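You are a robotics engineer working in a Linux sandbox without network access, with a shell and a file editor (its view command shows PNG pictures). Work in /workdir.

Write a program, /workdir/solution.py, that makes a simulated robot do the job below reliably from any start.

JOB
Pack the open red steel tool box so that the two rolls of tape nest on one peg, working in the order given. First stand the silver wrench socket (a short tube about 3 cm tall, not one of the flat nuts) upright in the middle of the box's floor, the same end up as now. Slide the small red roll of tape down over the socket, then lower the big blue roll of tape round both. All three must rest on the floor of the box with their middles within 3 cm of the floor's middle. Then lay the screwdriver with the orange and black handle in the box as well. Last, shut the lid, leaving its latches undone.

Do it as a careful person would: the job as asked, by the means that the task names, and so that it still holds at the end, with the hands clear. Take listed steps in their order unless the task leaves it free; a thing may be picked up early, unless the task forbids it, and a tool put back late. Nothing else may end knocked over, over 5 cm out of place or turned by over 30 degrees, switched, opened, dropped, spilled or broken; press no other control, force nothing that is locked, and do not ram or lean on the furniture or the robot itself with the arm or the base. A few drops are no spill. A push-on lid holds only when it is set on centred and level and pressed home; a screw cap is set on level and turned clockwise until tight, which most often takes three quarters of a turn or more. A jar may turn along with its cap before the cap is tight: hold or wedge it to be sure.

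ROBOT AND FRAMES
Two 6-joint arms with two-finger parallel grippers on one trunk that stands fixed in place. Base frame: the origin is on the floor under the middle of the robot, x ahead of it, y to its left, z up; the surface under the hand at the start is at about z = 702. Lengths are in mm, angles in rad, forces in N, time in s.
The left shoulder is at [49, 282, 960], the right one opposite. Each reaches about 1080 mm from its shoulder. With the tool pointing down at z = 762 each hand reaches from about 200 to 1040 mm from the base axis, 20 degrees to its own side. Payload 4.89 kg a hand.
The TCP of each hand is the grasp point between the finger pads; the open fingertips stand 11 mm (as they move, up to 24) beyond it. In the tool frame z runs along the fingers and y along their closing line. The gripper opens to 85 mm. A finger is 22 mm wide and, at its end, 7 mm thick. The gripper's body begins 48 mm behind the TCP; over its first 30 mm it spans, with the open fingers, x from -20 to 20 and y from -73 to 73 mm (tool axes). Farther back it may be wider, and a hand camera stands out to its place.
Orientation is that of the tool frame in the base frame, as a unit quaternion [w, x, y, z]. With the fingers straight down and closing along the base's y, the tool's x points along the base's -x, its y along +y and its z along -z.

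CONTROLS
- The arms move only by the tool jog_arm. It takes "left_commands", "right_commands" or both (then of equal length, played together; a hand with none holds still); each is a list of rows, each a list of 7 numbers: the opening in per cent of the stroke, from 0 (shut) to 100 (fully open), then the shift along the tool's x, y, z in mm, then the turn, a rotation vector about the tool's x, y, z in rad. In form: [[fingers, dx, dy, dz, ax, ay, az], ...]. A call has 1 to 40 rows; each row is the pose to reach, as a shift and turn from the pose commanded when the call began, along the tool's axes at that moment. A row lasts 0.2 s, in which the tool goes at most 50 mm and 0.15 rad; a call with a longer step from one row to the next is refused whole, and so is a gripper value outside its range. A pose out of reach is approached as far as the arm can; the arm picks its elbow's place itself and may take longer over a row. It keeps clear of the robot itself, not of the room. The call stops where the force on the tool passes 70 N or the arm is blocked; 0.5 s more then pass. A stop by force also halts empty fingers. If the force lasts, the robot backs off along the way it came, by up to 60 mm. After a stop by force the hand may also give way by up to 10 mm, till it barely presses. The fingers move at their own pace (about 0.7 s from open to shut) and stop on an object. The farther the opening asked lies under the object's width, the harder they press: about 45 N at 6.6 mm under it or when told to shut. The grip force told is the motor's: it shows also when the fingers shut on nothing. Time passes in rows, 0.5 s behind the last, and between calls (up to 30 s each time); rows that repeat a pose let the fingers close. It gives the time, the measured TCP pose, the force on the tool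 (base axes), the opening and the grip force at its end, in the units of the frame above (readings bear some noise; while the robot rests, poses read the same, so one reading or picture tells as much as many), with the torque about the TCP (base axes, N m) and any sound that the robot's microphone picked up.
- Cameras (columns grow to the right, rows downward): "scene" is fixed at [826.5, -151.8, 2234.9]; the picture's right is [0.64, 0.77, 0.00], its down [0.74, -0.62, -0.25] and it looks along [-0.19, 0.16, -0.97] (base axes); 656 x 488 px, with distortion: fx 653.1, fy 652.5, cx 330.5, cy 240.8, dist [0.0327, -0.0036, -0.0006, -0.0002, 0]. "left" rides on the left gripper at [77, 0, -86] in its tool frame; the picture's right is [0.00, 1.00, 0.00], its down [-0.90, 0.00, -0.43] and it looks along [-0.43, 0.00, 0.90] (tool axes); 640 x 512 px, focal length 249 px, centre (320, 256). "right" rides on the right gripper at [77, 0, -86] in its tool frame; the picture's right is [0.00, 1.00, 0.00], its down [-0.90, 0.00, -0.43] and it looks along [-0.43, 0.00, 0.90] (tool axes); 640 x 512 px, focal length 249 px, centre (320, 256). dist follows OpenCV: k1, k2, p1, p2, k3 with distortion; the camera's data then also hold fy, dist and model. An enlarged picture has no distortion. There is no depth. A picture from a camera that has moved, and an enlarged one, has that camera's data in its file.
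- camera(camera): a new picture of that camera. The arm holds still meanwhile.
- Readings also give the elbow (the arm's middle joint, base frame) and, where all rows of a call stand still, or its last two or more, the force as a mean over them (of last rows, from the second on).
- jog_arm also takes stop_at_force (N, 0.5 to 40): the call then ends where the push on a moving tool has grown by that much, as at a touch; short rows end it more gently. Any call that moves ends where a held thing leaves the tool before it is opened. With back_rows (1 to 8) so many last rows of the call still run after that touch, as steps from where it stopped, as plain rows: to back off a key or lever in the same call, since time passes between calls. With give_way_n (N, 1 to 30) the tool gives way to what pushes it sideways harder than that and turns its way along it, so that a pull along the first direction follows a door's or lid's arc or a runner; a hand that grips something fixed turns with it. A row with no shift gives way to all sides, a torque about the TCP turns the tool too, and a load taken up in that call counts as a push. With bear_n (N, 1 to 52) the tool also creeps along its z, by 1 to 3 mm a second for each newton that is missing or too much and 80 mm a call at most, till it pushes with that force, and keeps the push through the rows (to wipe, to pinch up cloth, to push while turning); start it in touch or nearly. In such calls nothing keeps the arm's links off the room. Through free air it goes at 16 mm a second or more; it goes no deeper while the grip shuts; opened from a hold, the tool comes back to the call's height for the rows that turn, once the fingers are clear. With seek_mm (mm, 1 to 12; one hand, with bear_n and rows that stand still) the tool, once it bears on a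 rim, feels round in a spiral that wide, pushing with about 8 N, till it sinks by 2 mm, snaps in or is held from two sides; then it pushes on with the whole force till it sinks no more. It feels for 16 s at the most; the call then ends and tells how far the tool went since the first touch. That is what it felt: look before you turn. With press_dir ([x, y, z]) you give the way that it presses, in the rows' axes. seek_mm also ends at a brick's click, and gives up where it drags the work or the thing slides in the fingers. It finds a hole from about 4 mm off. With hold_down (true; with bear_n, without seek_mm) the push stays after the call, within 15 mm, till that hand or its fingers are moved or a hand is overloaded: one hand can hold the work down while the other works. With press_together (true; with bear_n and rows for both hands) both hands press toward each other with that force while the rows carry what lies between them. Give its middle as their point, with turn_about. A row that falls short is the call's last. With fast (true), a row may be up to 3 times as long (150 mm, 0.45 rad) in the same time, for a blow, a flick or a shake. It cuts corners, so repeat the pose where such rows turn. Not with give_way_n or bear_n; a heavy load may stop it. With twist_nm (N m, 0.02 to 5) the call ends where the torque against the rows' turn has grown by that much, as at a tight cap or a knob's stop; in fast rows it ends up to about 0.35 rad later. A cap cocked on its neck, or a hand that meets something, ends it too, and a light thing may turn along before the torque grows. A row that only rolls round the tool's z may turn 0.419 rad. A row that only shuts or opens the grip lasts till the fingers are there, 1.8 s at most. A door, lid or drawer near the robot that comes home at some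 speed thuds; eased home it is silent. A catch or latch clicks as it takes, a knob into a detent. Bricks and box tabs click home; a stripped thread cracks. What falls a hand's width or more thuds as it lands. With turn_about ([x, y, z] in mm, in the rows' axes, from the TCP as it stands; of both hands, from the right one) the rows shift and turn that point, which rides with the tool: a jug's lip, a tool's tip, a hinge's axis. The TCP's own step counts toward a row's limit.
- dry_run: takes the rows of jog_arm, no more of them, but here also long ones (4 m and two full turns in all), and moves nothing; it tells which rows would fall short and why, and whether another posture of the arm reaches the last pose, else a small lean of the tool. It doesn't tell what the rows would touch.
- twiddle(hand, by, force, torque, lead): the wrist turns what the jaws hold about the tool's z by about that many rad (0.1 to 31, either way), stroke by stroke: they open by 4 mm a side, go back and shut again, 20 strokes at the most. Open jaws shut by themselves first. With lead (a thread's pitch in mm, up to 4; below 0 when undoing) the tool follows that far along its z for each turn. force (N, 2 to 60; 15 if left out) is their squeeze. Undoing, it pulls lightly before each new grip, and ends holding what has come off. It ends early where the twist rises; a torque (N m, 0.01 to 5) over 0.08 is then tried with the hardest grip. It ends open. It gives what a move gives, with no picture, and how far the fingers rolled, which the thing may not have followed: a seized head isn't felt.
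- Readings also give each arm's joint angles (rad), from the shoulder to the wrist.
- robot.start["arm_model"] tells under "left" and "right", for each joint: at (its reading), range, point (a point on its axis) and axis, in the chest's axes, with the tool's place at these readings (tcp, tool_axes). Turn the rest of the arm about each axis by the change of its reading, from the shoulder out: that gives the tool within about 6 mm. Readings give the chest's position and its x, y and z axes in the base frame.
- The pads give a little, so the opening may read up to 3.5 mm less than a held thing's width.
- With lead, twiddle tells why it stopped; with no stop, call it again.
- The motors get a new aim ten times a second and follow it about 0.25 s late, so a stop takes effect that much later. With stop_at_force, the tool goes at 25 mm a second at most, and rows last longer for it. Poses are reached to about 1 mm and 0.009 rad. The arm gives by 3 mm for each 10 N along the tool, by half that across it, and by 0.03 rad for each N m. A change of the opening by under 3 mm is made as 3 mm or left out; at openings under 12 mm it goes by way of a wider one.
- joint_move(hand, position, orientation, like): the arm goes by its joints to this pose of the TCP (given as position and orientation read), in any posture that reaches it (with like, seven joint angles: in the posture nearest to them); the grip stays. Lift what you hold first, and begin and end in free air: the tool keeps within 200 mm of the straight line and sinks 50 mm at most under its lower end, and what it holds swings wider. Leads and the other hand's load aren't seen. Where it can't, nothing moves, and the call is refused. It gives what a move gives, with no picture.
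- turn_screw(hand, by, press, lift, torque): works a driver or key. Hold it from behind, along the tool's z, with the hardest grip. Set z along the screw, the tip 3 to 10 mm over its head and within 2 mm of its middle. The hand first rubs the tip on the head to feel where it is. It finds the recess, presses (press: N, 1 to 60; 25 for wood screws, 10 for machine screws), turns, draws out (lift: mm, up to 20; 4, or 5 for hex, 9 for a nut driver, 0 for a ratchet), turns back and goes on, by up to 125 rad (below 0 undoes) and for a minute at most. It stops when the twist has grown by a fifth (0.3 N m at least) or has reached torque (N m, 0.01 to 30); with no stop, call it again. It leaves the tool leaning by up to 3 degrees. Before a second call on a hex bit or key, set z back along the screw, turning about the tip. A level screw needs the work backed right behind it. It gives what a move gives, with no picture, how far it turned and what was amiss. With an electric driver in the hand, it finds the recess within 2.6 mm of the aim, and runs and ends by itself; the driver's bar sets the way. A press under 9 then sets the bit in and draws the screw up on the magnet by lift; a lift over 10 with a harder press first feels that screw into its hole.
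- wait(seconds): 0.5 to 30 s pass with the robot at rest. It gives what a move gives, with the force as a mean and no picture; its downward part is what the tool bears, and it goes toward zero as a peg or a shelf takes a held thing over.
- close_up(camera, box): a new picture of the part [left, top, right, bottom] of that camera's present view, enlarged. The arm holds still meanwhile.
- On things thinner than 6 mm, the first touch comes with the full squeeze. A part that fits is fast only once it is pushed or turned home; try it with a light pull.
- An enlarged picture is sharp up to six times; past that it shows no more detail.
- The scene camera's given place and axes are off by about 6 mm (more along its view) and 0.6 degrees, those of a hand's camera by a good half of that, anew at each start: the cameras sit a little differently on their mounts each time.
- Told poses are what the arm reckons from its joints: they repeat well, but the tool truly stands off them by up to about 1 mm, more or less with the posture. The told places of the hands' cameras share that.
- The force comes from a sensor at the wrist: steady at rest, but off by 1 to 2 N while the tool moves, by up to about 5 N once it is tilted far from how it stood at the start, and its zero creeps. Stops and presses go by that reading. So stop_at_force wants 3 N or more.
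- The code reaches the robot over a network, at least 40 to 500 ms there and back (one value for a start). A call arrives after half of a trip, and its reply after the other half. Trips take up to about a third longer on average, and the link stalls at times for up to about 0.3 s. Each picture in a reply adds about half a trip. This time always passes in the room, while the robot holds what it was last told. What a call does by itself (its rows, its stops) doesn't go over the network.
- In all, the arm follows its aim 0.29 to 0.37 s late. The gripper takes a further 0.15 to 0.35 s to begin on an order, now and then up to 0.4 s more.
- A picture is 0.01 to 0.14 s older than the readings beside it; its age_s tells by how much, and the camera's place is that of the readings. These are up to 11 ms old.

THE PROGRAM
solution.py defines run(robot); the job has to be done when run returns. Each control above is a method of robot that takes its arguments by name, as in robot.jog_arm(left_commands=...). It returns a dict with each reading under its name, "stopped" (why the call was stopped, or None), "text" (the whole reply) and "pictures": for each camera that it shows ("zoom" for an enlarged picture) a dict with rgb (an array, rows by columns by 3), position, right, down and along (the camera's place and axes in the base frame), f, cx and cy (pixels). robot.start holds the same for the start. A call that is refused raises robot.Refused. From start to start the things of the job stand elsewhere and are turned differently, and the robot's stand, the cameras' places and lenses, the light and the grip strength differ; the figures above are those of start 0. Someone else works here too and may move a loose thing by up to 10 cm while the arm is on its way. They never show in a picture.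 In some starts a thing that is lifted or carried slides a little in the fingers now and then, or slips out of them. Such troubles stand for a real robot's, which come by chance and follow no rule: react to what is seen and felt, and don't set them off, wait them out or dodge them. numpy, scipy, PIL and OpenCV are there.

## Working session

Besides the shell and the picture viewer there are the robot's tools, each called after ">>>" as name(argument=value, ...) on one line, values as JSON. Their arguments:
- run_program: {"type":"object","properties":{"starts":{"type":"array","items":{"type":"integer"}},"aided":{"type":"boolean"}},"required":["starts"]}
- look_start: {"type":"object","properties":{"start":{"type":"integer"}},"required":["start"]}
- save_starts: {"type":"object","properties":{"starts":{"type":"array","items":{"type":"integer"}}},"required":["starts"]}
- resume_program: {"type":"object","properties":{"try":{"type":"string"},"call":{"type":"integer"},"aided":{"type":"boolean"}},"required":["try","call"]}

Start 0 reads:
time: 0.0
left_position: [574.9, 242.3, 1146.5]
left_orientation: [0.0, 0.0, 1.0, 0.0]
left_force: [0.0, 0.0, 0.0]
left_ft_torque: [0.0, 0.0, 0.0]
left_finger_gap: 85.1
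left_grip_force: 0.0
left_joint angles: [0.084, 0.084, 0.0, 1.475, 1.559, 1.571, 0.084]
left_elbow: [95.0, 410.0, 1382.9]
right_position: [521.2, -206.2, 1162.6]
right_orientation: [0.001, -0.001, 1.0, 0.0]
right_force: [0.0, 0.0, 0.0]
right_ft_torque: [0.0, 0.0, 0.0]
right_finger_gap: 85.1
right_grip_force: 0.1
right_joint angles: [0.168, -0.003, 0.0, 1.525, 1.522, 1.571, 0.168]
right_elbow: [57.0, -413.1, 1384.9]
chest position: [0.0, -0.1, 960.0]
chest axes: [[1.0, -0.0002, 0.0], [0.0002, 1.0, 0.0], [0.0, 0.0, 1.0]]
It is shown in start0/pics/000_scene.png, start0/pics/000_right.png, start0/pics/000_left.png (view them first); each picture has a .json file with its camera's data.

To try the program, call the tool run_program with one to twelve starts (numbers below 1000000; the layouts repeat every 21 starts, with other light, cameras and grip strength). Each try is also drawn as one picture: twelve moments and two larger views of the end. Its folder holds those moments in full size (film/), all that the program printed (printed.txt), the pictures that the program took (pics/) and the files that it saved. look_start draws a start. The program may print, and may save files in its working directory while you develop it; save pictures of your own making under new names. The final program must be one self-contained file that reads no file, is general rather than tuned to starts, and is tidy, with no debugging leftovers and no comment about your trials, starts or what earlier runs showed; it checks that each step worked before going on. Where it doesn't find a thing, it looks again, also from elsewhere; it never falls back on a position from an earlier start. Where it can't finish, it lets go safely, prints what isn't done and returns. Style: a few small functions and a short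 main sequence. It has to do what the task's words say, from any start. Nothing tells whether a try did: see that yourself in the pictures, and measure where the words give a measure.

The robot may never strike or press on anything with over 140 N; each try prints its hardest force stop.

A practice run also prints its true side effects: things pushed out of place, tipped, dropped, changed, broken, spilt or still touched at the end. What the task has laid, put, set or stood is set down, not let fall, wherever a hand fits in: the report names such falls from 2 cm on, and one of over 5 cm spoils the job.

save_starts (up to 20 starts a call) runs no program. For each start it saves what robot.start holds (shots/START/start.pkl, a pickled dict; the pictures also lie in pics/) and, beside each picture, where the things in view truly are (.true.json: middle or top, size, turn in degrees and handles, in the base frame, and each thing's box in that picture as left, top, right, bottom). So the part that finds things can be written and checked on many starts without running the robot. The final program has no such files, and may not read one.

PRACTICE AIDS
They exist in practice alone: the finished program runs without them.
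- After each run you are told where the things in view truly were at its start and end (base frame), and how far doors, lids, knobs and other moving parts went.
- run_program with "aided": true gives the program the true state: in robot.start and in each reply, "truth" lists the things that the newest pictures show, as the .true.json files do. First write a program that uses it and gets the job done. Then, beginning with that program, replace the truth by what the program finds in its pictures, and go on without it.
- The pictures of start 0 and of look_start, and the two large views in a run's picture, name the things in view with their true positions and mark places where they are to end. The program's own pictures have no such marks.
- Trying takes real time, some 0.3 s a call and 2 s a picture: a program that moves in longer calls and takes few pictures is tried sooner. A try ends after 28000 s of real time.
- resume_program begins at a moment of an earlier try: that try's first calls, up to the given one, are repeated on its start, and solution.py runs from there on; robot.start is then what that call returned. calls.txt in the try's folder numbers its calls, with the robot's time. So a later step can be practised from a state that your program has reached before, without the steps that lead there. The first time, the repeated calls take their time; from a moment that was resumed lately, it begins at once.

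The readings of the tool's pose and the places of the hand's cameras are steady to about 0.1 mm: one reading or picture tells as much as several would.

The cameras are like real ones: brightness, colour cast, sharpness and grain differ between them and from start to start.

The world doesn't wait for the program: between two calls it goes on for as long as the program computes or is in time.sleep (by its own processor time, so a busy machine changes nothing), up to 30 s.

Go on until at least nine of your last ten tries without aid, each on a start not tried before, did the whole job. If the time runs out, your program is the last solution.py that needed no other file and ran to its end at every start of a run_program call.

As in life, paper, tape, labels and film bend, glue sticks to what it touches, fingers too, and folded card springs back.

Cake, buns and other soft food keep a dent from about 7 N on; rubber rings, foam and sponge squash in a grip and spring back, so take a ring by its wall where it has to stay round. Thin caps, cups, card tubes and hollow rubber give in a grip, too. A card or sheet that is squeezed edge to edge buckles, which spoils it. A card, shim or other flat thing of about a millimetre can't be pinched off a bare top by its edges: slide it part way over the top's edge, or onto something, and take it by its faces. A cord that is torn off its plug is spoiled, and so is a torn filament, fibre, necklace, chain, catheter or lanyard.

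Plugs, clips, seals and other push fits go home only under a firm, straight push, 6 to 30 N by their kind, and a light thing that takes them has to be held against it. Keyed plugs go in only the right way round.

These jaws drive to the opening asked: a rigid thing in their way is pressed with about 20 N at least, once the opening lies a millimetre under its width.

```bash
cd /workdir; ls -laR . | head -50; cat start0/pics/*.json; nproc; free -g; python3 -V; pip list 2>/dev/null
```

```text
.:
total 16
drwxr-xr-x  4 agent agent 4096 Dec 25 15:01 .
drwxr-xr-x 22 root  root  4096 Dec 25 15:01 ..
drwxr-xr-x  2 agent agent 4096 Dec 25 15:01 pics
drwxr-xr-x  3 agent agent 4096 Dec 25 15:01 start0

./pics:
total 8
drwxr-xr-x 2 agent agent 4096 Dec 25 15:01 .
drwxr-xr-x 4 agent agent 4096 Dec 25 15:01 ..

./start0:
total 12
drwxr-xr-x 3 agent agent 4096 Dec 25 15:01 .
drwxr-xr-x 4 agent agent 4096 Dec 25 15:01 ..
drwxr-xr-x 2 agent agent 4096 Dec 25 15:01 pics

./start0/pics:
total 1584
drwxr-xr-x 2 agent agent   4096 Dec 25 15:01 .
drwxr-xr-x 3 agent agent   4096 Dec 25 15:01 ..
-rw-r--r-- 1 agent agent    193 Jan  1  1970 000_left.json
-rw-r--r-- 1 agent agent 552155 Jan  1  1970 000_left.png
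-rw-r--r-- 1 agent agent    194 Jan  1  1970 000_right.json
-rw-r--r-- 1 agent agent 480460 Jan  1  1970 000_right.png
-rw-r--r-- 1 agent agent    273 Jan  1  1970 000_scene.json
-rw-r--r-- 1 agent agent 564578 Jan  1  1970 000_scene.png
{"position": [497.7, 242.6, 1233.1], "right": [0.0003, 1.0, 0.0003], "down": [0.9021, -0.0004, 0.4316], "along": [0.4316, 0.0001, -0.9021], "f": 249.1, "cx": 320.0, "cy": 256.0, "age_s": 0.018}{"position": [444.5, -206.1, 1248.3], "right": [-0.0006, 1.0, 0.0001], "down": [0.9019, 0.0005, 0.4319], "along": [0.4319, 0.0004, -0.9019], "f": 249.1, "cx": 320.0, "cy": 256.0, "age_s": 0.025}{"position": [826.5, -151.8, 2234.9], "right": [0.6407, 0.7678, 0.0], "down": [0.743, -0.62, -0.2521], "along": [-0.1935, 0.1615, -0.9677], "f": 653.1, "cx": 330.5, "cy": 240.8, "fy": 652.5, "dist": [0.0327, -0.0036, -0.0006, -0.0002, 0], "model": "radial", "age_s": 0.019}2
               total        used        free      shared  buff/cache   available
Mem:               3           0           3           0           0           3
Swap:              0           0           0
Python 3.13.15
```

View /workdir/start0/pics/000_scene.png

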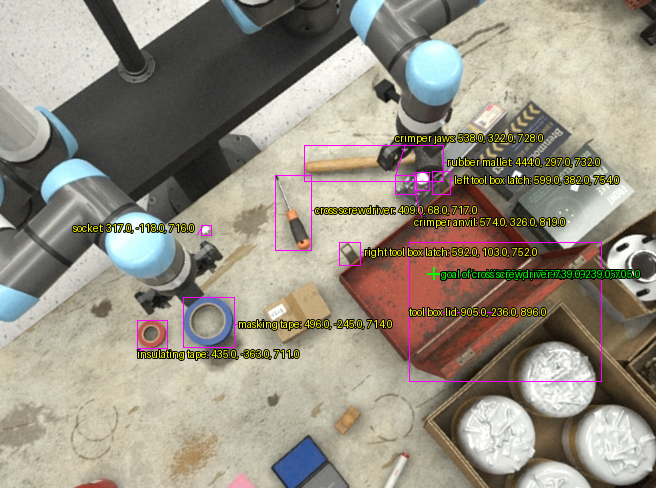

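View /workdir/start0/pics/000_right.png

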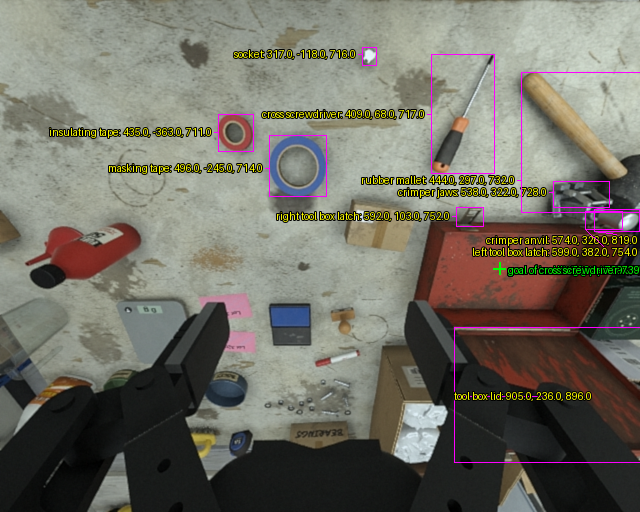

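View /workdir/start0/pics/000_left.png

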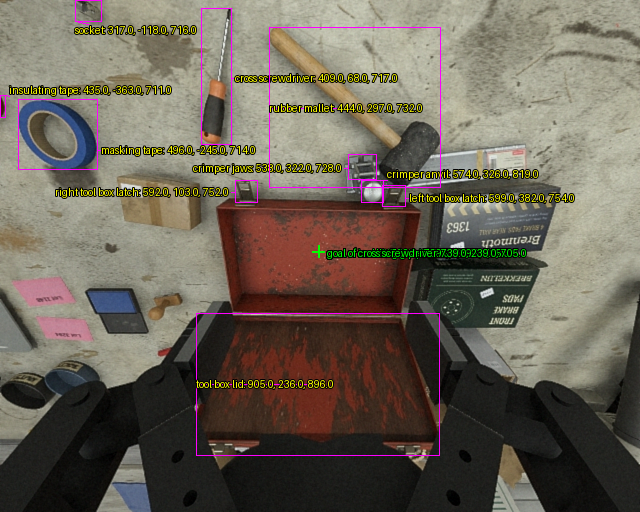

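>>> save_starts(starts=[0,1,2,3,4,5,6,7,8,9,10,11,12,13,14,15,16,17,18,19])

```text
shots/0: start.pkl, pics/000_scene.true.json, pics/000_right.true.json, pics/000_left.true.json
shots/1: start.pkl, pics/000_scene.true.json, pics/000_right.true.json, pics/000_left.true.json
shots/2: start.pkl, pics/000_scene.true.json, pics/000_right.true.json, pics/000_left.true.json
shots/3: start.pkl, pics/000_scene.true.json, pics/000_right.true.json, pics/000_left.true.json
shots/4: start.pkl, pics/000_scene.true.json, pics/000_right.true.json, pics/000_left.true.json
shots/5: start.pkl, pics/000_scene.true.json, pics/000_right.true.json, pics/000_left.true.json
shots/6: start.pkl, pics/000_scene.true.json, pics/000_right.true.json, pics/000_left.true.json
shots/7: start.pkl, pics/000_scene.true.json, pics/000_right.true.json, pics/000_left.true.json
shots/8: start.pkl, pics/000_scene.true.json, pics/000_right.true.json, pics/000_left.true.json
shots/9: start.pkl, pics/000_scene.true.json, pics/000_right.true.json, pics/000_left.true.json
shots/10: start.pkl, pics/000_scene.true.json, pics/000_right.true.json, pics/000_left.true.json
shots/11: start.pkl, pics/000_scene.true.json, pics/000_right.true.json, pics/000_left.true.json
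shots/12: start.pkl, pics/000_scene.true.json, pics/000_right.true.json, pics/000_left.true.json
shots/13: start.pkl, pics/000_scene.true.json, pics/000_right.true.json, pics/000_left.true.json
shots/14: start.pkl, pics/000_scene.true.json, pics/000_right.true.json, pics/000_left.true.json
shots/15: start.pkl, pics/000_scene.true.json, pics/000_right.true.json, pics/000_left.true.json
shots/16: start.pkl, pics/000_scene.true.json, pics/000_right.true.json, pics/000_left.true.json
shots/17: start.pkl, pics/000_scene.true.json, pics/000_right.true.json, pics/000_left.true.json
shots/18: start.pkl, pics/000_scene.true.json, pics/000_right.true.json, pics/000_left.true.json
shots/19: start.pkl, pics/000_scene.true.json, pics/000_right.true.json, pics/000_left.true.json
```

```bash
cd /workdir; ls -R shots | head -40; ls pics | head; python3 -c "
import numpy, scipy, cv2, PIL; print(numpy.__version__, scipy.__version__, cv2.__version__, PIL.__version__)"; python3 -c "import matplotlib"; python3 -c "import sklearn"; python3 -c "import torch"; which gcc g++
```

```text
shots:
0
1
10
11
12
13
14
15
16
17
18
19
2
3
4
5
6
7
8
9

shots/0:
pics
start.pkl

shots/0/pics:
000_left.json
000_left.png
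000_left.true.json
000_right.json
000_right.png
000_right.true.json
000_scene.json
000_scene.png
000_scene.true.json

shots/1:
pics
start.pkl
2.3.5 1.16.1 4.12.0 12.3.0Traceback (most recent call last):
  File "<string>", line 1, in <module>
    import matplotlib
ModuleNotFoundError: No module named 'matplotlib'
Traceback (most recent call last):
  File "<string>", line 1, in <module>
    import sklearn
ModuleNotFoundError: No module named 'sklearn'
Traceback (most recent call last):
  File "<string>", line 1, in <module>
    import torch
ModuleNotFoundError: No module named 'torch'
which: no gcc in (/usr/local/sbin:/usr/local/bin:/usr/sbin:/usr/bin:/sbin:/bin)
which: no g++ in (/usr/local/sbin:/usr/local/bin:/usr/sbin:/usr/bin:/sbin:/bin)
```

>>> save_starts(starts=[20,21,22,23,24,25,26,27,28,29,30,31,32,33,34,35,36,37,38,39])

```text
shots/20: start.pkl, pics/000_scene.true.json, pics/000_right.true.json, pics/000_left.true.json
shots/21: start.pkl, pics/000_scene.true.json, pics/000_right.true.json, pics/000_left.true.json
shots/22: start.pkl, pics/000_scene.true.json, pics/000_right.true.json, pics/000_left.true.json
shots/23: start.pkl, pics/000_scene.true.json, pics/000_right.true.json, pics/000_left.true.json
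shots/24: start.pkl, pics/000_scene.true.json, pics/000_right.true.json, pics/000_left.true.json
shots/25: start.pkl, pics/000_scene.true.json, pics/000_right.true.json, pics/000_left.true.json
shots/26: start.pkl, pics/000_scene.true.json, pics/000_right.true.json, pics/000_left.true.json
shots/27: start.pkl, pics/000_scene.true.json, pics/000_right.true.json, pics/000_left.true.json
shots/28: start.pkl, pics/000_scene.true.json, pics/000_right.true.json, pics/000_left.true.json
shots/29: start.pkl, pics/000_scene.true.json, pics/000_right.true.json, pics/000_left.true.json
shots/30: start.pkl, pics/000_scene.true.json, pics/000_right.true.json, pics/000_left.true.json
shots/31: start.pkl, pics/000_scene.true.json, pics/000_right.true.json, pics/000_left.true.json
shots/32: start.pkl, pics/000_scene.true.json, pics/000_right.true.json, pics/000_left.true.json
shots/33: start.pkl, pics/000_scene.true.json, pics/000_right.true.json, pics/000_left.true.json
shots/34: start.pkl, pics/000_scene.true.json, pics/000_right.true.json, pics/000_left.true.json
shots/35: start.pkl, pics/000_scene.true.json, pics/000_right.true.json, pics/000_left.true.json
shots/36: start.pkl, pics/000_scene.true.json, pics/000_right.true.json, pics/000_left.true.json
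shots/37: start.pkl, pics/000_scene.true.json, pics/000_right.true.json, pics/000_left.true.json
shots/38: start.pkl, pics/000_scene.true.json, pics/000_right.true.json, pics/000_left.true.json
shots/39: start.pkl, pics/000_scene.true.json, pics/000_right.true.json, pics/000_left.true.json
```

```bash
cd /workdir; cat shots/0/pics/*.true.json; python3 -c "
import pickle
d=pickle.load(open('shots/0/start.pkl','rb'))
for k,v in d.items():
    if k=='pictures':
        for c,p in v.items(): print(c,{a:(b if a!='rgb' else b.shape) for a,b in p.items()})
    else: print(k,':',v)
"
```

```text
{"time_s": 0.0, "things": [{"name": "socket", "centre": [317.0, -118.0, 716.0], "size": [24.0, 21.0, 28.0], "yaw": 179.0, "tilt": 0, "foot_top_z": [702.0, 730.0], "box": [75, 0, 101, 21]}, {"name": "red tool box", "top": [739.0, 239.0, 705.0], "size": [361.0, 219.0], "yaw": -91.0}, {"name": "insulating tape", "centre": [435.0, -363.0, 711.0], "size": [62.0, 62.0, 19.0], "yaw": 119.0, "tilt": 0, "foot_top_z": [702.0, 721.0], "box": [0, 95, 5, 117]}, {"name": "masking tape", "centre": [496.0, -245.0, 714.0], "size": [112.0, 112.0, 25.0], "yaw": -91.0, "tilt": 0, "foot_top_z": [702.0, 727.0], "box": [18, 99, 97, 169]}, {"name": "cross screwdriver", "centre": [409.0, 68.0, 717.0], "size": [204.0, 34.0, 31.0], "yaw": 162.0, "tilt": 0, "foot_top_z": [702.0, 733.0], "handles": [[463.0, 51.0, 717.0]], "box": [201, 8, 231, 144]}, {"name": "tool box lid", "centre": [905.0, 236.0, 896.0], "handles": [[932.0, 213.0, 891.0]], "moves": "turns", "axis": [0.02, 1.0, 0.0], "pivot": [862.0, 237.0, 778.0], "now": 100.0, "shut_open": [0.0, 100.0], "box": [196, 313, 439, 455]}, {"name": "crimper anvil", "centre": [574.0, 326.0, 819.0], "moves": "slides", "axis": [0.0, 0.0, -1.0], "now": -0.0, "shut_open":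 [0.0, 11.0], "box": [361, 180, 383, 202]}, {"name": "left tool box latch", "centre": [599.0, 382.0, 754.0], "handles": [[577.0, 383.0, 767.0]], "moves": "turns", "axis": [-0.02, -1.0, 0.0], "pivot": [616.0, 382.0, 746.0], "now": 55.3, "shut_open": [0.0, 60.0], "box": [382, 185, 405, 206]}, {"name": "right tool box latch", "centre": [592.0, 103.0, 752.0], "handles": [[569.0, 103.0, 764.0]], "moves": "turns", "axis": [-0.02, -1.0, 0.0], "pivot": [610.0, 102.0, 746.0], "now": 60.0, "shut_open": [0.0, 60.0], "box": [235, 180, 257, 202]}, {"name": "crimper jaws", "centre": [538.0, 322.0, 728.0], "moves": "turns", "axis": [0.11, -0.99, 0.0], "pivot": [554.0, 323.0, 782.0], "now": -0.0, "shut_open": [0.0, 6.0], "box": [348, 154, 376, 179]}, {"name": "rubber mallet", "centre": [444.0, 297.0, 732.0], "size": [336.0, 94.0, 63.0], "yaw": -127.0, "tilt": 18, "foot_top_z": [669.0, 794.0], "box": [269, 27, 440, 187]}]}{"time_s": 0.0, "things": [{"name": "socket", "centre": [317.0, -118.0, 716.0], "size": [24.0, 21.0, 28.0], "yaw": 179.0, "tilt": 0, "foot_top_z": [702.0, 730.0], "box": [362, 47, 376, 65]}, {"name": "red tool box", "top": [739.0, 239.0, 705.0], "size": [361.0, 219.0], "yaw": -91.0}, {"name": "insulating tape", "centre": [435.0, -363.0, 711.0], "size": [62.0, 62.0, 19.0], "yaw": 119.0, "tilt": 0, "foot_top_z": [702.0, 721.0], "box": [218, 114, 253, 151]}, {"name": "masking tape", "centre": [496.0, -245.0, 714.0], "size": [112.0, 112.0, 25.0], "yaw": -91.0, "tilt": 0, "foot_top_z": [702.0, 727.0], "box": [269, 135, 326, 196]}, {"name": "cross screwdriver", "centre": [409.0, 68.0, 717.0], "size": [204.0, 34.0, 31.0], "yaw": 162.0, "tilt": 0, "foot_top_z": [702.0, 733.0], "handles": [[463.0, 51.0, 717.0]], "box": [431, 54, 494, 173]}, {"name": "tool box lid", "centre": [905.0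, 236.0, 896.0], "handles": [[932.0, 213.0, 891.0]], "moves": "turns", "axis": [0.02, 1.0, 0.0], "pivot": [862.0, 237.0, 778.0], "now": 100.0, "shut_open": [0.0, 100.0], "box": [454, 327, 640, 462]}, {"name": "crimper anvil", "centre": [574.0, 326.0, 819.0], "moves": "slides", "axis": [0.0, 0.0, -1.0], "now": -0.0, "shut_open": [0.0, 11.0], "box": [594, 209, 639, 231]}, {"name": "left tool box latch", "centre": [599.0, 382.0, 754.0], "handles": [[577.0, 383.0, 767.0]], "moves": "turns", "axis": [-0.02, -1.0, 0.0], "pivot": [616.0, 382.0, 746.0], "now": 55.3, "shut_open": [0.0, 60.0], "box": [585, 211, 622, 229]}, {"name": "right tool box latch", "centre": [592.0, 103.0, 752.0], "handles": [[569.0, 103.0, 764.0]], "moves": "turns", "axis": [-0.02, -1.0, 0.0], "pivot": [610.0, 102.0, 746.0], "now": 60.0, "shut_open": [0.0, 60.0], "box": [456, 207, 483, 226]}, {"name": "crimper jaws", "centre": [538.0, 322.0, 728.0], "moves": "turns", "axis": [0.11, -0.99, 0.0], "pivot": [554.0, 323.0, 782.0], "now": -0.0, "shut_open": [0.0, 6.0], "box": [553, 181, 609, 207]}, {"name": "rubber mallet", "centre": [444.0, 297.0, 732.0], "size": [336.0, 94.0, 63.0], "yaw": -127.0, "tilt": 18, "foot_top_z": [669.0, 794.0], "box": [521, 72, 640, 212]}]}{"time_s": 0.0, "things": [{"name": "socket", "centre": [317.0, -118.0, 716.0], "size": [24.0, 21.0, 28.0], "yaw": 179.0, "tilt": 0, "foot_top_z": [702.0, 730.0], "box": [201, 225, 211, 235]}, {"name": "red tool box", "top": [739.0, 239.0, 705.0], "size": [361.0, 219.0], "yaw": -91.0}, {"name": "insulating tape", "centre": [435.0, -363.0, 711.0], "size": [62.0, 62.0, 19.0], "yaw": 119.0, "tilt": 0, "foot_top_z": [702.0, 721.0], "box": [137, 320, 167, 348]}, {"name": "masking tape", "centre": [496.0, -245.0, 714.0], "size": [112.0, 112.0, 25.0], "yaw":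 -91.0, "tilt": 0, "foot_top_z": [702.0, 727.0], "box": [183, 297, 234, 347]}, {"name": "cross screwdriver", "centre": [409.0, 68.0, 717.0], "size": [204.0, 34.0, 31.0], "yaw": 162.0, "tilt": 0, "foot_top_z": [702.0, 733.0], "handles": [[463.0, 51.0, 717.0]], "box": [275, 175, 311, 250]}, {"name": "tool box lid", "centre": [905.0, 236.0, 896.0], "handles": [[932.0, 213.0, 891.0]], "moves": "turns", "axis": [0.02, 1.0, 0.0], "pivot": [862.0, 237.0, 778.0], "now": 100.0, "shut_open": [0.0, 100.0], "box": [409, 242, 601, 381]}, {"name": "crimper anvil", "centre": [574.0, 326.0, 819.0], "moves": "slides", "axis": [0.0, 0.0, -1.0], "now": -0.0, "shut_open": [0.0, 11.0], "box": [414, 172, 429, 190]}, {"name": "left tool box latch", "centre": [599.0, 382.0, 754.0], "handles": [[577.0, 383.0, 767.0]], "moves": "turns", "axis": [-0.02, -1.0, 0.0], "pivot": [616.0, 382.0, 746.0], "now": 55.3, "shut_open": [0.0, 60.0], "box": [432, 171, 450, 194]}, {"name": "right tool box latch", "centre": [592.0, 103.0, 752.0], "handles": [[569.0, 103.0, 764.0]], "moves": "turns", "axis": [-0.02, -1.0, 0.0], "pivot": [610.0, 102.0, 746.0], "now": 60.0, "shut_open": [0.0, 60.0], "box": [339, 242, 360, 265]}, {"name": "crimper jaws", "centre": [538.0, 322.0, 728.0], "moves": "turns", "axis": [0.11, -0.99, 0.0], "pivot": [554.0, 323.0, 782.0], "now": -0.0, "shut_open": [0.0, 6.0], "box": [395, 175, 416, 194]}, {"name": "rubber mallet", "centre": [444.0, 297.0, 732.0], "size": [336.0, 94.0, 63.0], "yaw": -127.0, "tilt": 18, "foot_top_z": [669.0, 794.0], "box": [304, 145, 443, 181]}]}stopped : None
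text : time: 0.0
left_position: [574.9, 242.3, 1146.5]
left_orientation: [0.0, 0.0, 1.0, 0.0]
left_force: [0.0, 0.0, 0.0]
left_ft_torque: [0.0, 0.0, 0.0]
left_finger_gap: 85.1
left_grip_force: 0.0
left_joint angles: [0.084, 0.084, 0.0, 1.475, 1.559, 1.571, 0.084]
left_elbow: [95.0, 410.0, 1382.9]
right_position: [521.2, -206.2, 1162.6]
right_orientation: [0.001, -0.001, 1.0, 0.0]
right_force: [0.0, 0.0, 0.0]
right_ft_torque: [0.0, 0.0, 0.0]
right_finger_gap: 85.1
right_grip_force: 0.1
right_joint angles: [0.168, -0.003, 0.0, 1.525, 1.522, 1.571, 0.168]
right_elbow: [57.0, -413.1, 1384.9]
chest position: [0.0, -0.1, 960.0]
chest axes: [[1.0, -0.0002, 0.0], [0.0002, 1.0, 0.0], [0.0, 0.0, 1.0]]
time : 0.0
left_position : [574.9, 242.3, 1146.5]
left_orientation : [0.0, 0.0, 1.0, 0.0]
left_force : [0.0, 0.0, 0.0]
left_ft_torque : [0.0, 0.0, 0.0]
left_finger_gap : 85.1
left_grip_force : 0.0
left_joint angles : [0.084, 0.084, 0.0, 1.475, 1.559, 1.571, 0.084]
left_elbow : [95.0, 410.0, 1382.9]
right_position : [521.2, -206.2, 1162.6]
right_orientation : [0.001, -0.001, 1.0, 0.0]
right_force : [0.0, 0.0, 0.0]
right_ft_torque : [0.0, 0.0, 0.0]
right_finger_gap : 85.1
right_grip_force : 0.1
right_joint angles : [0.168, -0.003, 0.0, 1.525, 1.522, 1.571, 0.168]
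right_elbow : [57.0, -413.1, 1384.9]
chest position : [0.0, -0.1, 960.0]
chest axes : [[1.0, -0.0002, 0.0], [0.0002, 1.0, 0.0], [0.0, 0.0, 1.0]]
scene {'position': array([ 826.5, -151.8, 2234.9]), 'right': array([0.6407, 0.7678, 0.    ]), 'down': array([ 0.743 , -0.62  , -0.2521]), 'along': array([-0.1935,  0.1615, -0.9677]), 'f': 653.1, 'cx': 330.5, 'cy': 240.8, 'fy': 652.5, 'dist': array([ 0.0327, -0.0036, -0.0006, -0.0002,  0.    ]), 'model': 'radial', 'age_s': 0.019, 'rgb': (488, 656, 3)}
right {'position': array([ 444.5, -206.1, 1248.3]), 'right': array([-6.e-04,  1.e+00,  1.e-04]), 'down': array([9.019e-01, 5.000e-04, 4.319e-01]), 'along': array([ 4.319e-01,  4.000e-04, -9.019e-01]), 'f': 249.1, 'cx': 320.0, 'cy': 256.0, 'age_s': 0.025, 'rgb': (512, 640, 3)}
left {'position': array([ 497.7,  242.6, 1233.1]), 'right': array([3.e-04, 1.e+00, 3.e-04]), 'down': array([ 9.021e-01, -4.000e-04,  4.316e-01]), 'along': array([ 4.316e-01,  1.000e-04, -9.021e-01]), 'f': 249.1, 'cx': 320.0, 'cy': 256.0, 'age_s': 0.018, 'rgb': (512, 640, 3)}
arm_model : {'left': {'at': [0.0829, 0.08412, 0.0, 1.47411, 1.5591, 1.57027, 0.08325], 'range': [[-2.96706, 2.96706], [-1.65806, 1.95477], [0.0, 0.0], [0.03491, 2.86234], [-1.15192, 4.76475], [-2.96706, 2.96706], [-3.05433, 3.05433]], 'point': [[60.0, 420.0, 0.0], [48.6, 282.5, 0.0], [48.6, 282.5, 0.0], [95.0, 410.1, 423.5], [485.6, 377.6, 428.4], [475.1, 251.0, 428.4], [574.9, 242.7, 328.5]], 'axis': [[0.0, 0.0, -1.0], [0.0828, 0.9966, 0.0], [0.0, 0.0, 0.0], [0.0828, 0.9966, 0.0], [-0.0828, -0.9966, 0.0], [0.9966, -0.0828, 0.0009], [-0.0008, 0.0005, 1.0]], 'slides': [False, False, False, False, False, False, False], 'tcp': [575.0, 242.6, 186.5], 'tool_axes': [[-1.0, -0.0003, -0.0008], [-0.0003, 1.0, -0.0005], [0.0008, -0.0005, -1.0]]}, 'right':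 {'at': [0.1679, -0.00332, 0.0, 1.52455, 1.52245, 1.57149, 0.16668], 'range': [[-2.96706, 2.96706], [-1.65806, 1.95477], [0.0, 0.0], [0.03491, 2.86234], [-1.15192, 4.76475], [-2.96706, 2.96706], [-3.05433, 3.05433]], 'point': [[60.0, -420.0, 0.0], [36.9, -283.9, 0.0], [36.9, -283.9, 0.0], [57.4, -413.3, 425.0], [443.4, -347.9, 444.4], [422.2, -222.7, 444.4], [520.9, -206.1, 344.5]], 'axis': [[0.0, 0.0, 1.0], [-0.1671, 0.9859, 0.0], [0.0, 0.0, 0.0], [-0.1671, 0.9859, 0.0], [0.1671, -0.9859, 0.0], [-0.9859, -0.1671, -0.0012], [0.0013, -0.0005, -1.0]], 'slides': [False, False, False, False, False, False, False], 'tcp': [521.1, -206.1, 202.5], 'tool_axes': [[-1.0, -0.0012, -0.0013], [-0.0012, 1.0, -0.0005], [0.0013, -0.0005, -1.0]]}}
```

```bash
cd /workdir; mkdir -p dev; cat > dev/common.py <<'E'
import json,pickle,numpy as np,cv2,glob,os
def load(s):
    return pickle.load(open(f'/workdir/shots/{s}/start.pkl','rb'))
def truth(s):
    T={}
    for c in ['scene','left','right']:
        for t in json.load(open(f'/workdir/shots/{s}/pics/000_{c}.true.json'))['things']:
            T.setdefault(t['name'],t)
    return T
def sheet(ims,cols,fn,scale=1):
    h=max(i.shape[0] for i in ims); w=max(i.shape[1] for i in ims)
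    rows=(len(ims)+cols-1)//cols
    S=np.zeros((rows*h,cols*w,3),np.uint8)
    for k,i in enumerate(ims):
        if i.ndim==2: i=np.dstack([i]*3)
        S[k//cols*h:k//cols*h+i.shape[0],k%cols*w:k%cols*w+i.shape[1]]=i
    if scale!=1: S=cv2.resize(S,None,fx=scale,fy=scale,interpolation=cv2.INTER_AREA if scale<1 else cv2.INTER_CUBIC)
    cv2.imwrite(fn,S[...,::-1])
E
cd dev; python3 -c "
from common import *
for s in range(24):
    T=truth(s); d=load(s)
    print('---',s,d['left_position'],d['right_position'],d['chest position'], d['pictures']['scene']['position'])
    for n,t in T.items():
        if 'latch' in n: continue
        print('   ',n,{k:v for k,v in t.items() if k not in('name','box','moves','tilt') })
" | cut -c1-210 | head -130
```

```text
--- 0 [574.9, 242.3, 1146.5] [521.2, -206.2, 1162.6] [0.0, -0.1, 960.0] [ 826.5 -151.8 2234.9]
    socket {'centre': [317.0, -118.0, 716.0], 'size': [24.0, 21.0, 28.0], 'yaw': 179.0, 'foot_top_z': [702.0, 730.0]}
    red tool box {'top': [739.0, 239.0, 705.0], 'size': [361.0, 219.0], 'yaw': -91.0}
    insulating tape {'centre': [435.0, -363.0, 711.0], 'size': [62.0, 62.0, 19.0], 'yaw': 119.0, 'foot_top_z': [702.0, 721.0]}
    masking tape {'centre': [496.0, -245.0, 714.0], 'size': [112.0, 112.0, 25.0], 'yaw': -91.0, 'foot_top_z': [702.0, 727.0]}
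    cross screwdriver {'centre': [409.0, 68.0, 717.0], 'size': [204.0, 34.0, 31.0], 'yaw': 162.0, 'foot_top_z': [702.0, 733.0], 'handles': [[463.0, 51.0, 717.0]]}
    tool box lid {'centre': [905.0, 236.0, 896.0], 'handles': [[932.0, 213.0, 891.0]], 'axis': [0.02, 1.0, 0.0], 'pivot': [862.0, 237.0, 778.0], 'now': 100.0, 'shut_open': [0.0, 100.0]}
    crimper anvil {'centre': [574.0, 326.0, 819.0], 'axis': [0.0, 0.0, -1.0], 'now': -0.0, 'shut_open': [0.0, 11.0]}
    crimper jaws {'centre': [538.0, 322.0, 728.0], 'axis': [0.11, -0.99, 0.0], 'pivot': [554.0, 323.0, 782.0], 'now': -0.0, 'shut_open': [0.0, 6.0]}
    rubber mallet {'centre': [444.0, 297.0, 732.0], 'size': [336.0, 94.0, 63.0], 'yaw': -127.0, 'foot_top_z': [669.0, 794.0]}
--- 1 [546.7, 123.9, 1082.2] [545.1, -321.4, 1081.7] [0.1, -0.0, 959.9] [ 627.    36.2 1929. ]
    socket {'centre': [388.0, -216.0, 716.0], 'size': [24.0, 21.0, 28.0], 'yaw': 9.0, 'foot_top_z': [702.0, 730.0]}
    red tool box {'top': [789.0, 189.0, 705.0], 'size': [361.0, 219.0], 'yaw': -91.0}
    insulating tape {'centre': [391.0, -371.0, 711.0], 'size': [62.0, 62.0, 19.0], 'yaw': 125.0, 'foot_top_z': [702.0, 721.0]}
    masking tape {'centre': [574.0, -435.0, 714.0], 'size': [112.0, 112.0, 25.0], 'yaw': 64.0, 'foot_top_z': [702.0, 727.0]}
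    cross screwdriver {'centre': [532.0, -148.0, 717.0], 'size': [204.0, 34.0, 31.0], 'yaw': 63.0, 'foot_top_z': [702.0, 733.0], 'handles': [[507.0, -199.0, 717.0]]}
    tool box lid {'centre': [955.0, 185.0, 896.0], 'handles': [[982.0, 163.0, 891.0]], 'axis': [0.02, 1.0, 0.0], 'pivot': [912.0, 187.0, 778.0], 'now': 100.0, 'shut_open': [0.0, 100.0]}
    crimper anvil {'centre': [624.0, 276.0, 819.0], 'axis': [0.0, 0.0, -1.0], 'now': -0.0, 'shut_open': [0.0, 11.0]}
    crimper jaws {'centre': [588.0, 272.0, 728.0], 'axis': [0.11, -0.99, 0.0], 'pivot': [604.0, 273.0, 782.0], 'now': -0.0, 'shut_open': [0.0, 6.0]}
    rubber mallet {'centre': [494.0, 247.0, 732.0], 'size': [336.0, 94.0, 63.0], 'yaw': -127.0, 'foot_top_z': [669.0, 794.0]}
    spark plugs carton {'centre': [665.0, -125.0, 729.0], 'size': [130.0, 90.0, 55.0], 'yaw': -99.0, 'foot_top_z': [702.0, 757.0]}
    corner bead crimper {'centre': [604.0, 416.0, 746.0], 'size': [345.0, 58.0, 88.0], 'yaw': -84.0, 'foot_top_z': [702.0, 790.0]}
--- 2 [621.1, 251.0, 1099.4] [599.3, -279.8, 1121.8] [0.1, 0.0, 960.0] [ 510.5 -156.7 2264.1]
    socket {'centre': [543.0, 49.0, 716.0], 'size': [24.0, 21.0, 28.0], 'yaw': 149.0, 'foot_top_z': [702.0, 730.0]}
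    red tool box {'top': [739.0, 189.0, 705.0], 'size': [361.0, 219.0], 'yaw': -91.0}
    insulating tape {'centre': [384.0, -421.0, 711.0], 'size': [62.0, 62.0, 19.0], 'yaw': -138.0, 'foot_top_z': [702.0, 721.0]}
    masking tape {'centre': [362.0, -161.0, 714.0], 'size': [112.0, 112.0, 25.0], 'yaw': -51.0, 'foot_top_z': [702.0, 727.0]}
    cross screwdriver {'centre': [504.0, -86.0, 717.0], 'size': [204.0, 34.0, 31.0], 'yaw': -101.0, 'foot_top_z': [702.0, 733.0], 'handles': [[515.0, -31.0, 717.0]]}
    tool box lid {'centre': [905.0, 186.0, 896.0], 'handles': [[932.0, 163.0, 891.0]], 'axis': [0.02, 1.0, 0.0], 'pivot': [862.0, 187.0, 778.0], 'now': 100.0, 'shut_open': [0.0, 100.0]}
    crimper anvil {'centre': [574.0, 276.0, 819.0], 'axis': [0.0, 0.0, -1.0], 'now': -0.0, 'shut_open': [0.0, 11.0]}
    crimper jaws {'centre': [538.0, 272.0, 728.0], 'axis': [0.11, -0.99, 0.0], 'pivot': [554.0, 273.0, 782.0], 'now': -0.0, 'shut_open': [0.0, 6.0]}
    rubber mallet {'centre': [444.0, 247.0, 732.0], 'size': [336.0, 94.0, 63.0], 'yaw': -127.0, 'foot_top_z': [669.0, 794.0]}
    corner bead crimper {'centre': [554.0, 416.0, 746.0], 'size': [345.0, 58.0, 88.0], 'yaw': -84.0, 'foot_top_z': [702.0, 790.0]}
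    spark plugs carton {'centre': [615.0, -125.0, 729.0], 'size': [130.0, 90.0, 55.0], 'yaw': -99.0, 'foot_top_z': [702.0, 757.0]}
    blue brake pad box lid {'centre': [633.0, 537.0, 756.0], 'handles': [[587.0, 532.0, 727.0]], 'axis': [-0.1, 0.99, 0.0], 'pivot': [717.0, 546.0, 766.0], 'now': -0.0, 'shut_open': [0.0, 150.0]}
--- 3 [588.0, 276.1, 1153.4] [531.1, -179.8, 1131.9] [-0.1, -0.0, 960.0] [ 841.4  210.6 2231.1]
    socket {'centre': [491.0, -108.0, 716.0], 'size': [24.0, 21.0, 28.0], 'yaw': -109.0, 'foot_top_z': [702.0, 730.0]}
    red tool box {'top': [789.0, 190.0, 705.0], 'size': [361.0, 219.0], 'yaw': -91.0}
    insulating tape {'centre': [516.0, -372.0, 711.0], 'size': [62.0, 62.0, 19.0], 'yaw': 16.0, 'foot_top_z': [702.0, 721.0]}
    masking tape {'centre': [345.0, -187.0, 714.0], 'size': [112.0, 112.0, 25.0], 'yaw': -128.0, 'foot_top_z': [702.0, 727.0]}
    cross screwdriver {'centre': [484.0, 15.0, 717.0], 'size': [204.0, 34.0, 31.0], 'yaw': 160.0, 'foot_top_z': [702.0, 733.0], 'handles': [[537.0, -4.0, 717.0]]}
    tool box lid {'centre': [955.0, 186.0, 896.0], 'handles': [[982.0, 163.0, 891.0]], 'axis': [0.02, 1.0, 0.0], 'pivot': [912.0, 187.0, 778.0], 'now': 100.0, 'shut_open': [0.0, 100.0]}
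    crimper anvil {'centre': [624.0, 276.0, 819.0], 'axis': [0.0, 0.0, -1.0], 'now': -0.0, 'shut_open': [0.0, 11.0]}
    rubber mallet {'centre': [494.0, 247.0, 732.0], 'size': [336.0, 94.0, 63.0], 'yaw': -127.0, 'foot_top_z': [669.0, 794.0]}
    crimper jaws {'centre': [588.0, 272.0, 728.0], 'axis': [0.11, -0.99, 0.0], 'pivot': [604.0, 274.0, 782.0], 'now': -0.0, 'shut_open': [0.0, 6.0]}
    spark plugs carton {'centre': [665.0, -125.0, 729.0], 'size': [130.0, 90.0, 55.0], 'yaw': -99.0, 'foot_top_z': [702.0, 757.0]}
    corner bead crimper {'centre': [604.0, 416.0, 746.0], 'size': [345.0, 58.0, 88.0], 'yaw': -84.0, 'foot_top_z': [702.0, 790.0]}
--- 4 [503.4, 246.8, 1176.8] [559.7, -282.8, 1113.0] [-0.1, -0.0, 960.0] [ 897.3  -58.4 2220. ]
    socket {'centre': [414.0, 5.0, 716.0], 'size': [24.0, 21.0, 28.0], 'yaw': 78.0, 'foot_top_z': [702.0, 730.0]}
    red tool box {'top': [739.0, 189.0, 705.0], 'size': [361.0, 219.0], 'yaw': -91.0}
    insulating tape {'centre': [505.0, -207.0, 711.0], 'size': [62.0, 62.0, 19.0], 'yaw': -94.0, 'foot_top_z': [702.0, 721.0]}
    masking tape {'centre': [335.0, -339.0, 714.0], 'size': [112.0, 112.0, 25.0], 'yaw': 10.0, 'foot_top_z': [702.0, 727.0]}
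    cross screwdriver {'centre': [258.0, -24.0, 717.0], 'size': [204.0, 34.0, 31.0], 'yaw': 93.0, 'foot_top_z': [702.0, 733.0], 'handles': [[261.0, -80.0, 717.0]]}
    tool box lid {'centre': [905.0, 186.0, 896.0], 'handles': [[932.0, 163.0, 891.0]], 'axis': [0.02, 1.0, 0.0], 'pivot': [862.0, 187.0, 778.0], 'now': 100.0, 'shut_open': [0.0, 100.0]}
    crimper anvil {'centre': [574.0, 276.0, 819.0], 'axis': [0.0, 0.0, -1.0], 'now': -0.0, 'shut_open': [0.0, 11.0]}
    spark plugs carton {'centre': [615.0, -125.0, 729.0], 'size': [130.0, 90.0, 55.0], 'yaw': -99.0, 'foot_top_z': [702.0, 757.0]}
    rubber mallet {'centre': [444.0, 247.0, 732.0], 'size': [336.0, 94.0, 63.0], 'yaw': -127.0, 'foot_top_z': [669.0, 794.0]}
--- 5 [634.2, 272.6, 1129.0] [657.2, -365.4, 1099.6] [0.0, 0.1, 959.9] [ 820.4 -218.6 2210.3]
    socket {'centre': [430.0, 9.0, 716.0], 'size': [24.0, 21.0, 28.0], 'yaw': -143.0, 'foot_top_z': [702.0, 730.0]}
    red tool box {'top': [789.0, 139.0, 705.0], 'size': [361.0, 219.0], 'yaw': -91.0}
    insulating tape {'centre': [354.0, -213.0, 711.0], 'size': [62.0, 62.0, 19.0], 'yaw': 42.0, 'foot_top_z': [702.0, 721.0]}
    masking tape {'centre': [703.0, -344.0, 714.0], 'size': [112.0, 112.0, 25.0], 'yaw': 158.0, 'foot_top_z': [702.0, 727.0]}
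    cross screwdriver {'centre': [522.0, -76.0, 717.0], 'size': [204.0, 34.0, 31.0], 'yaw': 66.0, 'foot_top_z': [702.0, 733.0], 'handles': [[499.0, -128.0, 717.0]]}
    tool box lid {'centre': [955.0, 135.0, 896.0], 'handles': [[982.0, 113.0, 891.0]], 'axis': [0.02, 1.0, 0.0], 'pivot': [912.0, 137.0, 778.0], 'now': 100.0, 'shut_open': [0.0, 100.0]}
    crimper anvil {'centre': [624.0, 226.0, 819.0], 'axis': [0.0, 0.0, -1.0], 'now': -0.0, 'shut_open': [0.0, 11.0]}
    rubber mallet {'centre': [494.0, 197.0, 732.0], 'size': [336.0, 94.0, 63.0], 'yaw': -127.0, 'foot_top_z': [669.0, 794.0]}
    corner bead crimper {'centre': [604.0, 366.0, 746.0], 'size': [345.0, 58.0, 88.0], 'yaw': -84.0, 'foot_top_z': [702.0, 790.0]}
    crimper jaws {'centre': [588.0, 222.0, 728.0], 'axis': [0.11, -0.99, 0.0], 'pivot': [604.0, 223.0, 782.0], 'now': -0.0, 'shut_open': [0.0, 6.0]}
    spark plugs carton {'centre': [665.0, -175.0, 729.0], 'size': [130.0, 90.0, 55.0], 'yaw': -99.0, 'foot_top_z': [702.0, 757.0]}
    blue brake pad box lid {'centre': [683.0, 487.0, 756.0], 'handles': [[637.0, 482.0, 727.0]], 'axis': [-0.1, 0.99, 0.0], 'pivot': [767.0, 496.0, 766.0], 'now': -0.0, 'shut_open': [0.0, 150.0]}
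    fuel bottle cap {'centre': [700.0, -750.0, 886.0], 'size': [38.0, 38.0, 20.0], 'yaw': -90.0, 'foot_top_z': [876.0, 896.0]}
--- 6 [545.6, 129.7, 1122.6] [582.0, -403.8, 1181.3] [0.1, -0.0, 960.0] [ 839.4 -129.  1876.8]
    socket {'centre': [281.0, -269.0, 716.0], 'size': [24.0, 21.0, 28.0], 'yaw': -5.0, 'foot_top_z': [702.0, 730.0]}
    red tool box {'top': [739.0, 139.0, 705.0], 'size': [361.0, 219.0], 'yaw': -91.0}
    insulating tape {'centre': [352.0, -305.0, 711.0], 'size': [62.0, 62.0, 19.0], 'yaw': -22.0, 'foot_top_z': [702.0, 721.0]}
    masking tape {'centre': [490.0, -407.0, 714.0], 'size': [112.0, 112.0, 25.0], 'yaw': -109.0, 'foot_top_z': [702.0, 727.0]}
    cross screwdriver {'centre': [403.0, -40.0, 717.0], 'size': [204.0, 34.0, 31.0], 'yaw': -158.0, 'foot_top_z': [702.0, 733.0], 'handles': [[456.0, -19.0, 717.0]]}
    tool box lid {'centre': [905.0, 136.0, 896.0], 'handles': [[932.0, 113.0, 891.0]], 'axis': [0.02, 1.0, 0.0], 'pivot': [862.0, 137.0, 778.0], 'now': 100.0, 'shut_open': [0.0, 100.0]}
    crimper anvil {'centre': [574.0, 226.0, 819.0], 'axis': [0.0, 0.0, -1.0], 'now': -0.0, 'shut_open': [0.0, 11.0]}
    crimper jaws {'centre': [538.0, 222.0, 728.0], 'axis': [0.11, -0.99, 0.0], 'pivot': [554.0, 223.0, 782.0], 'now': -0.0, 'shut_open': [0.0, 6.0]}
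    rubber mallet {'centre': [444.0, 197.0, 732.0], 'size': [336.0, 94.0, 63.0], 'yaw': -127.0, 'foot_top_z': [669.0, 794.0]}
    corner bead crimper {'centre': [554.0, 366.0, 746.0], 'size': [345.0, 58.0, 88.0], 'yaw': -84.0, 'foot_top_z': [702.0, 790.0]}
--- 7 [526.1, 193.7, 1168.0] [675.6, -353.3, 1090.8] [-0.0, -0.1, 960.1] [ 866.5   37.6 1827.6]
    socket {'centre': [408.0, -200.0, 716.0], 'size': [24.0, 21.0, 28.0], 'yaw': 146.0, 'foot_top_z': [702.0, 730.0]}
    red tool box {'top': [739.0, 139.0, 705.0], 'size': [361.0, 219.0], 'yaw': -91.0}
    insulating tape {'centre': [369.0, -429.0, 711.0], 'size': [62.0, 62.0, 19.0], 'yaw': 174.0, 'foot_top_z': [702.0, 721.0]}
    masking tape {'centre': [594.0, -395.0, 714.0], 'size': [112.0, 112.0, 25.0], 'yaw': 11.0, 'foot_top_z': [702.0, 727.0]}
    cross screwdriver {'centre': [330.0, -81.0, 717.0], 'size': [204.0, 34.0, 31.0], 'yaw': -148.0, 'foot_top_z': [702.0, 733.0], 'handles': [[378.0, -51.0, 717.0]]}
    tool box lid {'centre': [905.0, 136.0, 896.0], 'handles': [[932.0, 113.0, 891.0]], 'axis': [0.02, 1.0, 0.0], 'pivot': [862.0, 137.0, 778.0], 'now': 100.0, 'shut_open': [0.0, 100.0]}
    crimper anvil {'centre': [574.0, 226.0, 819.0], 'axis': [0.0, 0.0, -1.0], 'now': -0.0, 'shut_open': [0.0, 11.0]}
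    spark plugs carton {'centre': [615.0, -175.0, 729.0], 'size': [130.0, 90.0, 55.0], 'yaw': -99.0, 'foot_top_z': [702.0, 757.0]}
    rubber stamp {'centre': [870.0, -240.0, 741.0], 'size': [62.0, 32.0, 78.0], 'yaw': -80.0, 'foot_top_z': [702.0, 780.0], 'handles': [[870.0, -240.0, 763.0]]}
    rubber mallet {'centre': [444.0, 197.0, 732.0], 'size': [336.0, 94.0, 63.0], 'yaw': -127.0, 'foot_top_z': [669.0, 794.0]}
    ink pad {'centre': [910.0, -380.0, 710.0], 'size': [110.0, 144.0, 16.0], 'yaw': -90.0, 'foot_top_z': [702.0, 718.0]}
    crimper jaws {'centre': [538.0, 222.0, 728.0], 'axis': [0.11, -0.99, 0.0], 'pivot': [554.0, 223.0, 782.0], 'now': -0.0, 'shut_open': [0.0, 6.0]}
    fuel bottle cap {'centre': [650.0, -750.0, 886.0], 'size': [38.0, 38.0, 20.0], 'yaw': -90.0, 'foot_top_z': [876.0, 896.0]}
--- 8 [510.2, 229.6, 1105.5] [557.8, -225.7, 1170.0] [-0.0, -0.1, 960.0] [ 216.9  157.4 1907.3]
    socket {'centre': [262.0, -255.0, 716.0], 'size': [24.0, 21.0, 28.0], 'yaw': 19.0, 'foot_top_z': [702.0, 730.0]}
    red tool box {'top': [739.0, 189.0, 705.0], 'size': [361.0, 219.0], 'yaw': -91.0}
    insulating tape {'centre': [346.0, -95.0, 711.0], 'size': [62.0, 62.0, 19.0], 'yaw': 165.0, 'foot_top_z': [702.0, 721.0]}
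    masking tape {'centre': [451.0, -433.0, 714.0], 'size': [112.0, 112.0, 25.0], 'yaw': -107.0, 'foot_top_z': [702.0, 727.0]}
    cross screwdriver {'centre': [334.0, 25.0, 717.0], 'size': [204.0, 34.0, 31.0], 'yaw': 6.0, 'foot_top_z': [702.0, 733.0], 'handles': [[278.0, 18.0, 717.0]]}
    tool box lid {'centre': [905.0, 186.0, 896.0], 'handles': [[932.0, 163.0, 891.0]], 'axis': [0.02, 1.0, 0.0], 'pivot': [862.0, 187.0, 778.0], 'now': 100.0, 'shut_open': [0.0, 100.0]}
    crimper anvil {'centre': [574.0, 276.0, 819.0], 'axis': [0.0, 0.0, -1.0], 'now': -0.0, 'shut_open': [0.0, 11.0]}
    rubber mallet {'centre': [444.0, 247.0, 732.0], 'size': [336.0, 94.0, 63.0], 'yaw': -127.0, 'foot_top_z': [669.0, 794.0]}
    crimper jaws {'centre': [538.0, 272.0, 728.0], 'axis': [0.11, -0.99, 0.0], 'pivot': [554.0, 273.0, 782.0], 'now': -0.0, 'shut_open': [0.0, 6.0]}
    corner bead crimper {'centre': [554.0, 416.0, 746.0], 'size': [345.0, 58.0, 88.0], 'yaw': -84.0, 'foot_top_z': [702.0, 790.0]}
--- 9 [606.8, 233.8, 1126.0] [586.7, -284.8, 1078.7] [-0.1, -0.0, 959.8] [ 506.4   20.4 1927.9]
    socket {'centre': [383.0, -89.0, 716.0], 'size': [24.0, 21.0, 28.0], 'yaw': -48.0, 'foot_top_z': [702.0, 730.0]}
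    red tool box {'top': [789.0, 189.0, 705.0], 'size': [361.0, 219.0], 'yaw': -91.0}
    insulating tape {'centre': [525.0, -191.0, 711.0], 'size': [62.0, 62.0, 19.0], 'yaw': -79.0, 'foot_top_z': [702.0, 721.0]}
    masking tape {'centre': [385.0, -374.0, 714.0], 'size': [112.0, 112.0, 25.0], 'yaw': -25.0, 'foot_top_z': [702.0, 727.0]}
    cross screwdriver {'centre': [408.0, -30.0, 717.0], 'size': [204.0, 34.0, 31.0], 'yaw': -2.0, 'foot_top_z': [702.0, 733.0], 'handles': [[352.0, -28.0, 717.0]]}
    tool box lid {'centre': [955.0, 185.0, 896.0], 'handles': [[982.0, 163.0, 891.0]], 'axis': [0.02, 1.0, 0.0], 'pivot': [912.0, 187.0, 778.0], 'now': 100.0, 'shut_open': [0.0, 100.0]}
    crimper anvil {'centre': [624.0, 276.0, 819.0], 'axis': [0.0, 0.0, -1.0], 'now': -0.0, 'shut_open': [0.0, 11.0]}
    spark plugs carton {'centre': [665.0, -125.0, 729.0], 'size': [130.0, 90.0, 55.0], 'yaw': -99.0, 'foot_top_z': [702.0, 757.0]}
    rubber mallet {'centre': [494.0, 247.0, 732.0], 'size': [336.0, 94.0, 63.0], 'yaw': -127.0, 'foot_top_z': [669.0, 794.0]}
    crimper jaws {'centre': [588.0, 272.0, 728.0], 'axis': [0.11, -0.99, 0.0], 'pivot': [604.0, 273.0, 782.0], 'now': -0.0, 'shut_open': [0.0, 6.0]}
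    corner bead crimper {'centre': [604.0, 416.0, 746.0], 'size': [345.0, 58.0, 88.0], 'yaw': -84.0, 'foot_top_z': [702.0, 790.0]}
--- 10 [476.5, 367.7, 1094.8] [556.3, -74.0, 1107.9] [-0.0, -0.0, 960.2] [  51.5  118.  2092.4]
    socket {'centre': [499.0, 64.0, 716.0], 'size': [24.0, 21.0, 28.0], 'yaw': -104.0, 'foot_top_z': [702.0, 730.0]}
    red tool box {'top': [724.0, 228.0, 705.0], 'size': [361.0, 219.0], 'yaw': 89.0}
    insulating tape {'centre': [323.0, 6.0, 711.0], 'size': [62.0, 62.0, 19.0], 'yaw': 26.0, 'foot_top_z': [702.0, 721.0]}
    masking tape {'centre': [483.0, -244.0, 714.0], 'size': [112.0, 112.0, 25.0], 'yaw': -40.0, 'foot_top_z': [702.0, 727.0]}
    cross screwdriver {'centre': [340.0, 80.0, 717.0], 'size': [204.0, 34.0, 31.0], 'yaw': 0.0, 'foot_top_z': [702.0, 733.0], 'handles': [[284.0, 80.0, 717.0]]}
    tool box lid {'centre': [558.0, 233.0, 896.0], 'handles': [[530.0, 255.0, 891.0]], 'axis': [-0.03, -1.0, 0.0], 'pivot': [601.0, 231.0, 778.0], 'now': 100.0, 'shut_open': [0.0, 100.0]}
    crimper anvil {'centre': [518.0, 344.0, 819.0], 'axis': [0.0, 0.0, -1.0], 'now': -0.0, 'shut_open': [0.0, 11.0]}
    rubber mallet {'centre': [394.0, 303.0, 732.0], 'size': [336.0, 94.0, 63.0], 'yaw': -126.0, 'foot_top_z': [670.0, 795.0]}
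    crimper jaws {'centre': [483.0, 339.0, 728.0], 'axis': [0.13, -0.99, 0.0], 'pivot': [499.0, 341.0, 782.0], 'now': -0.0, 'shut_open': [0.0, 6.0]}
    corner bead crimper {'centre': [495.0, 484.0, 746.0], 'size': [345.0, 58.0, 88.0], 'yaw': -82.0, 'foot_top_z': [702.0, 790.0]}Exception ignored on flushing sys.stdout:
BrokenPipeError: [Errno 32] Broken pipe
```

```bash
cd /workdir/dev; python3 -c "
from common import *
for k in range(4):
    ims=[]
    for s in range(6*k,6*k+6):
        im=load(s)['pictures']['scene']['rgb'].copy(); cv2.putText(im,str(s),(5,25),0,1,(255,255,0),2); ims.append(im)
    sheet(ims,3,f'sc{k}.png')
"
```

```text
(no output)
```

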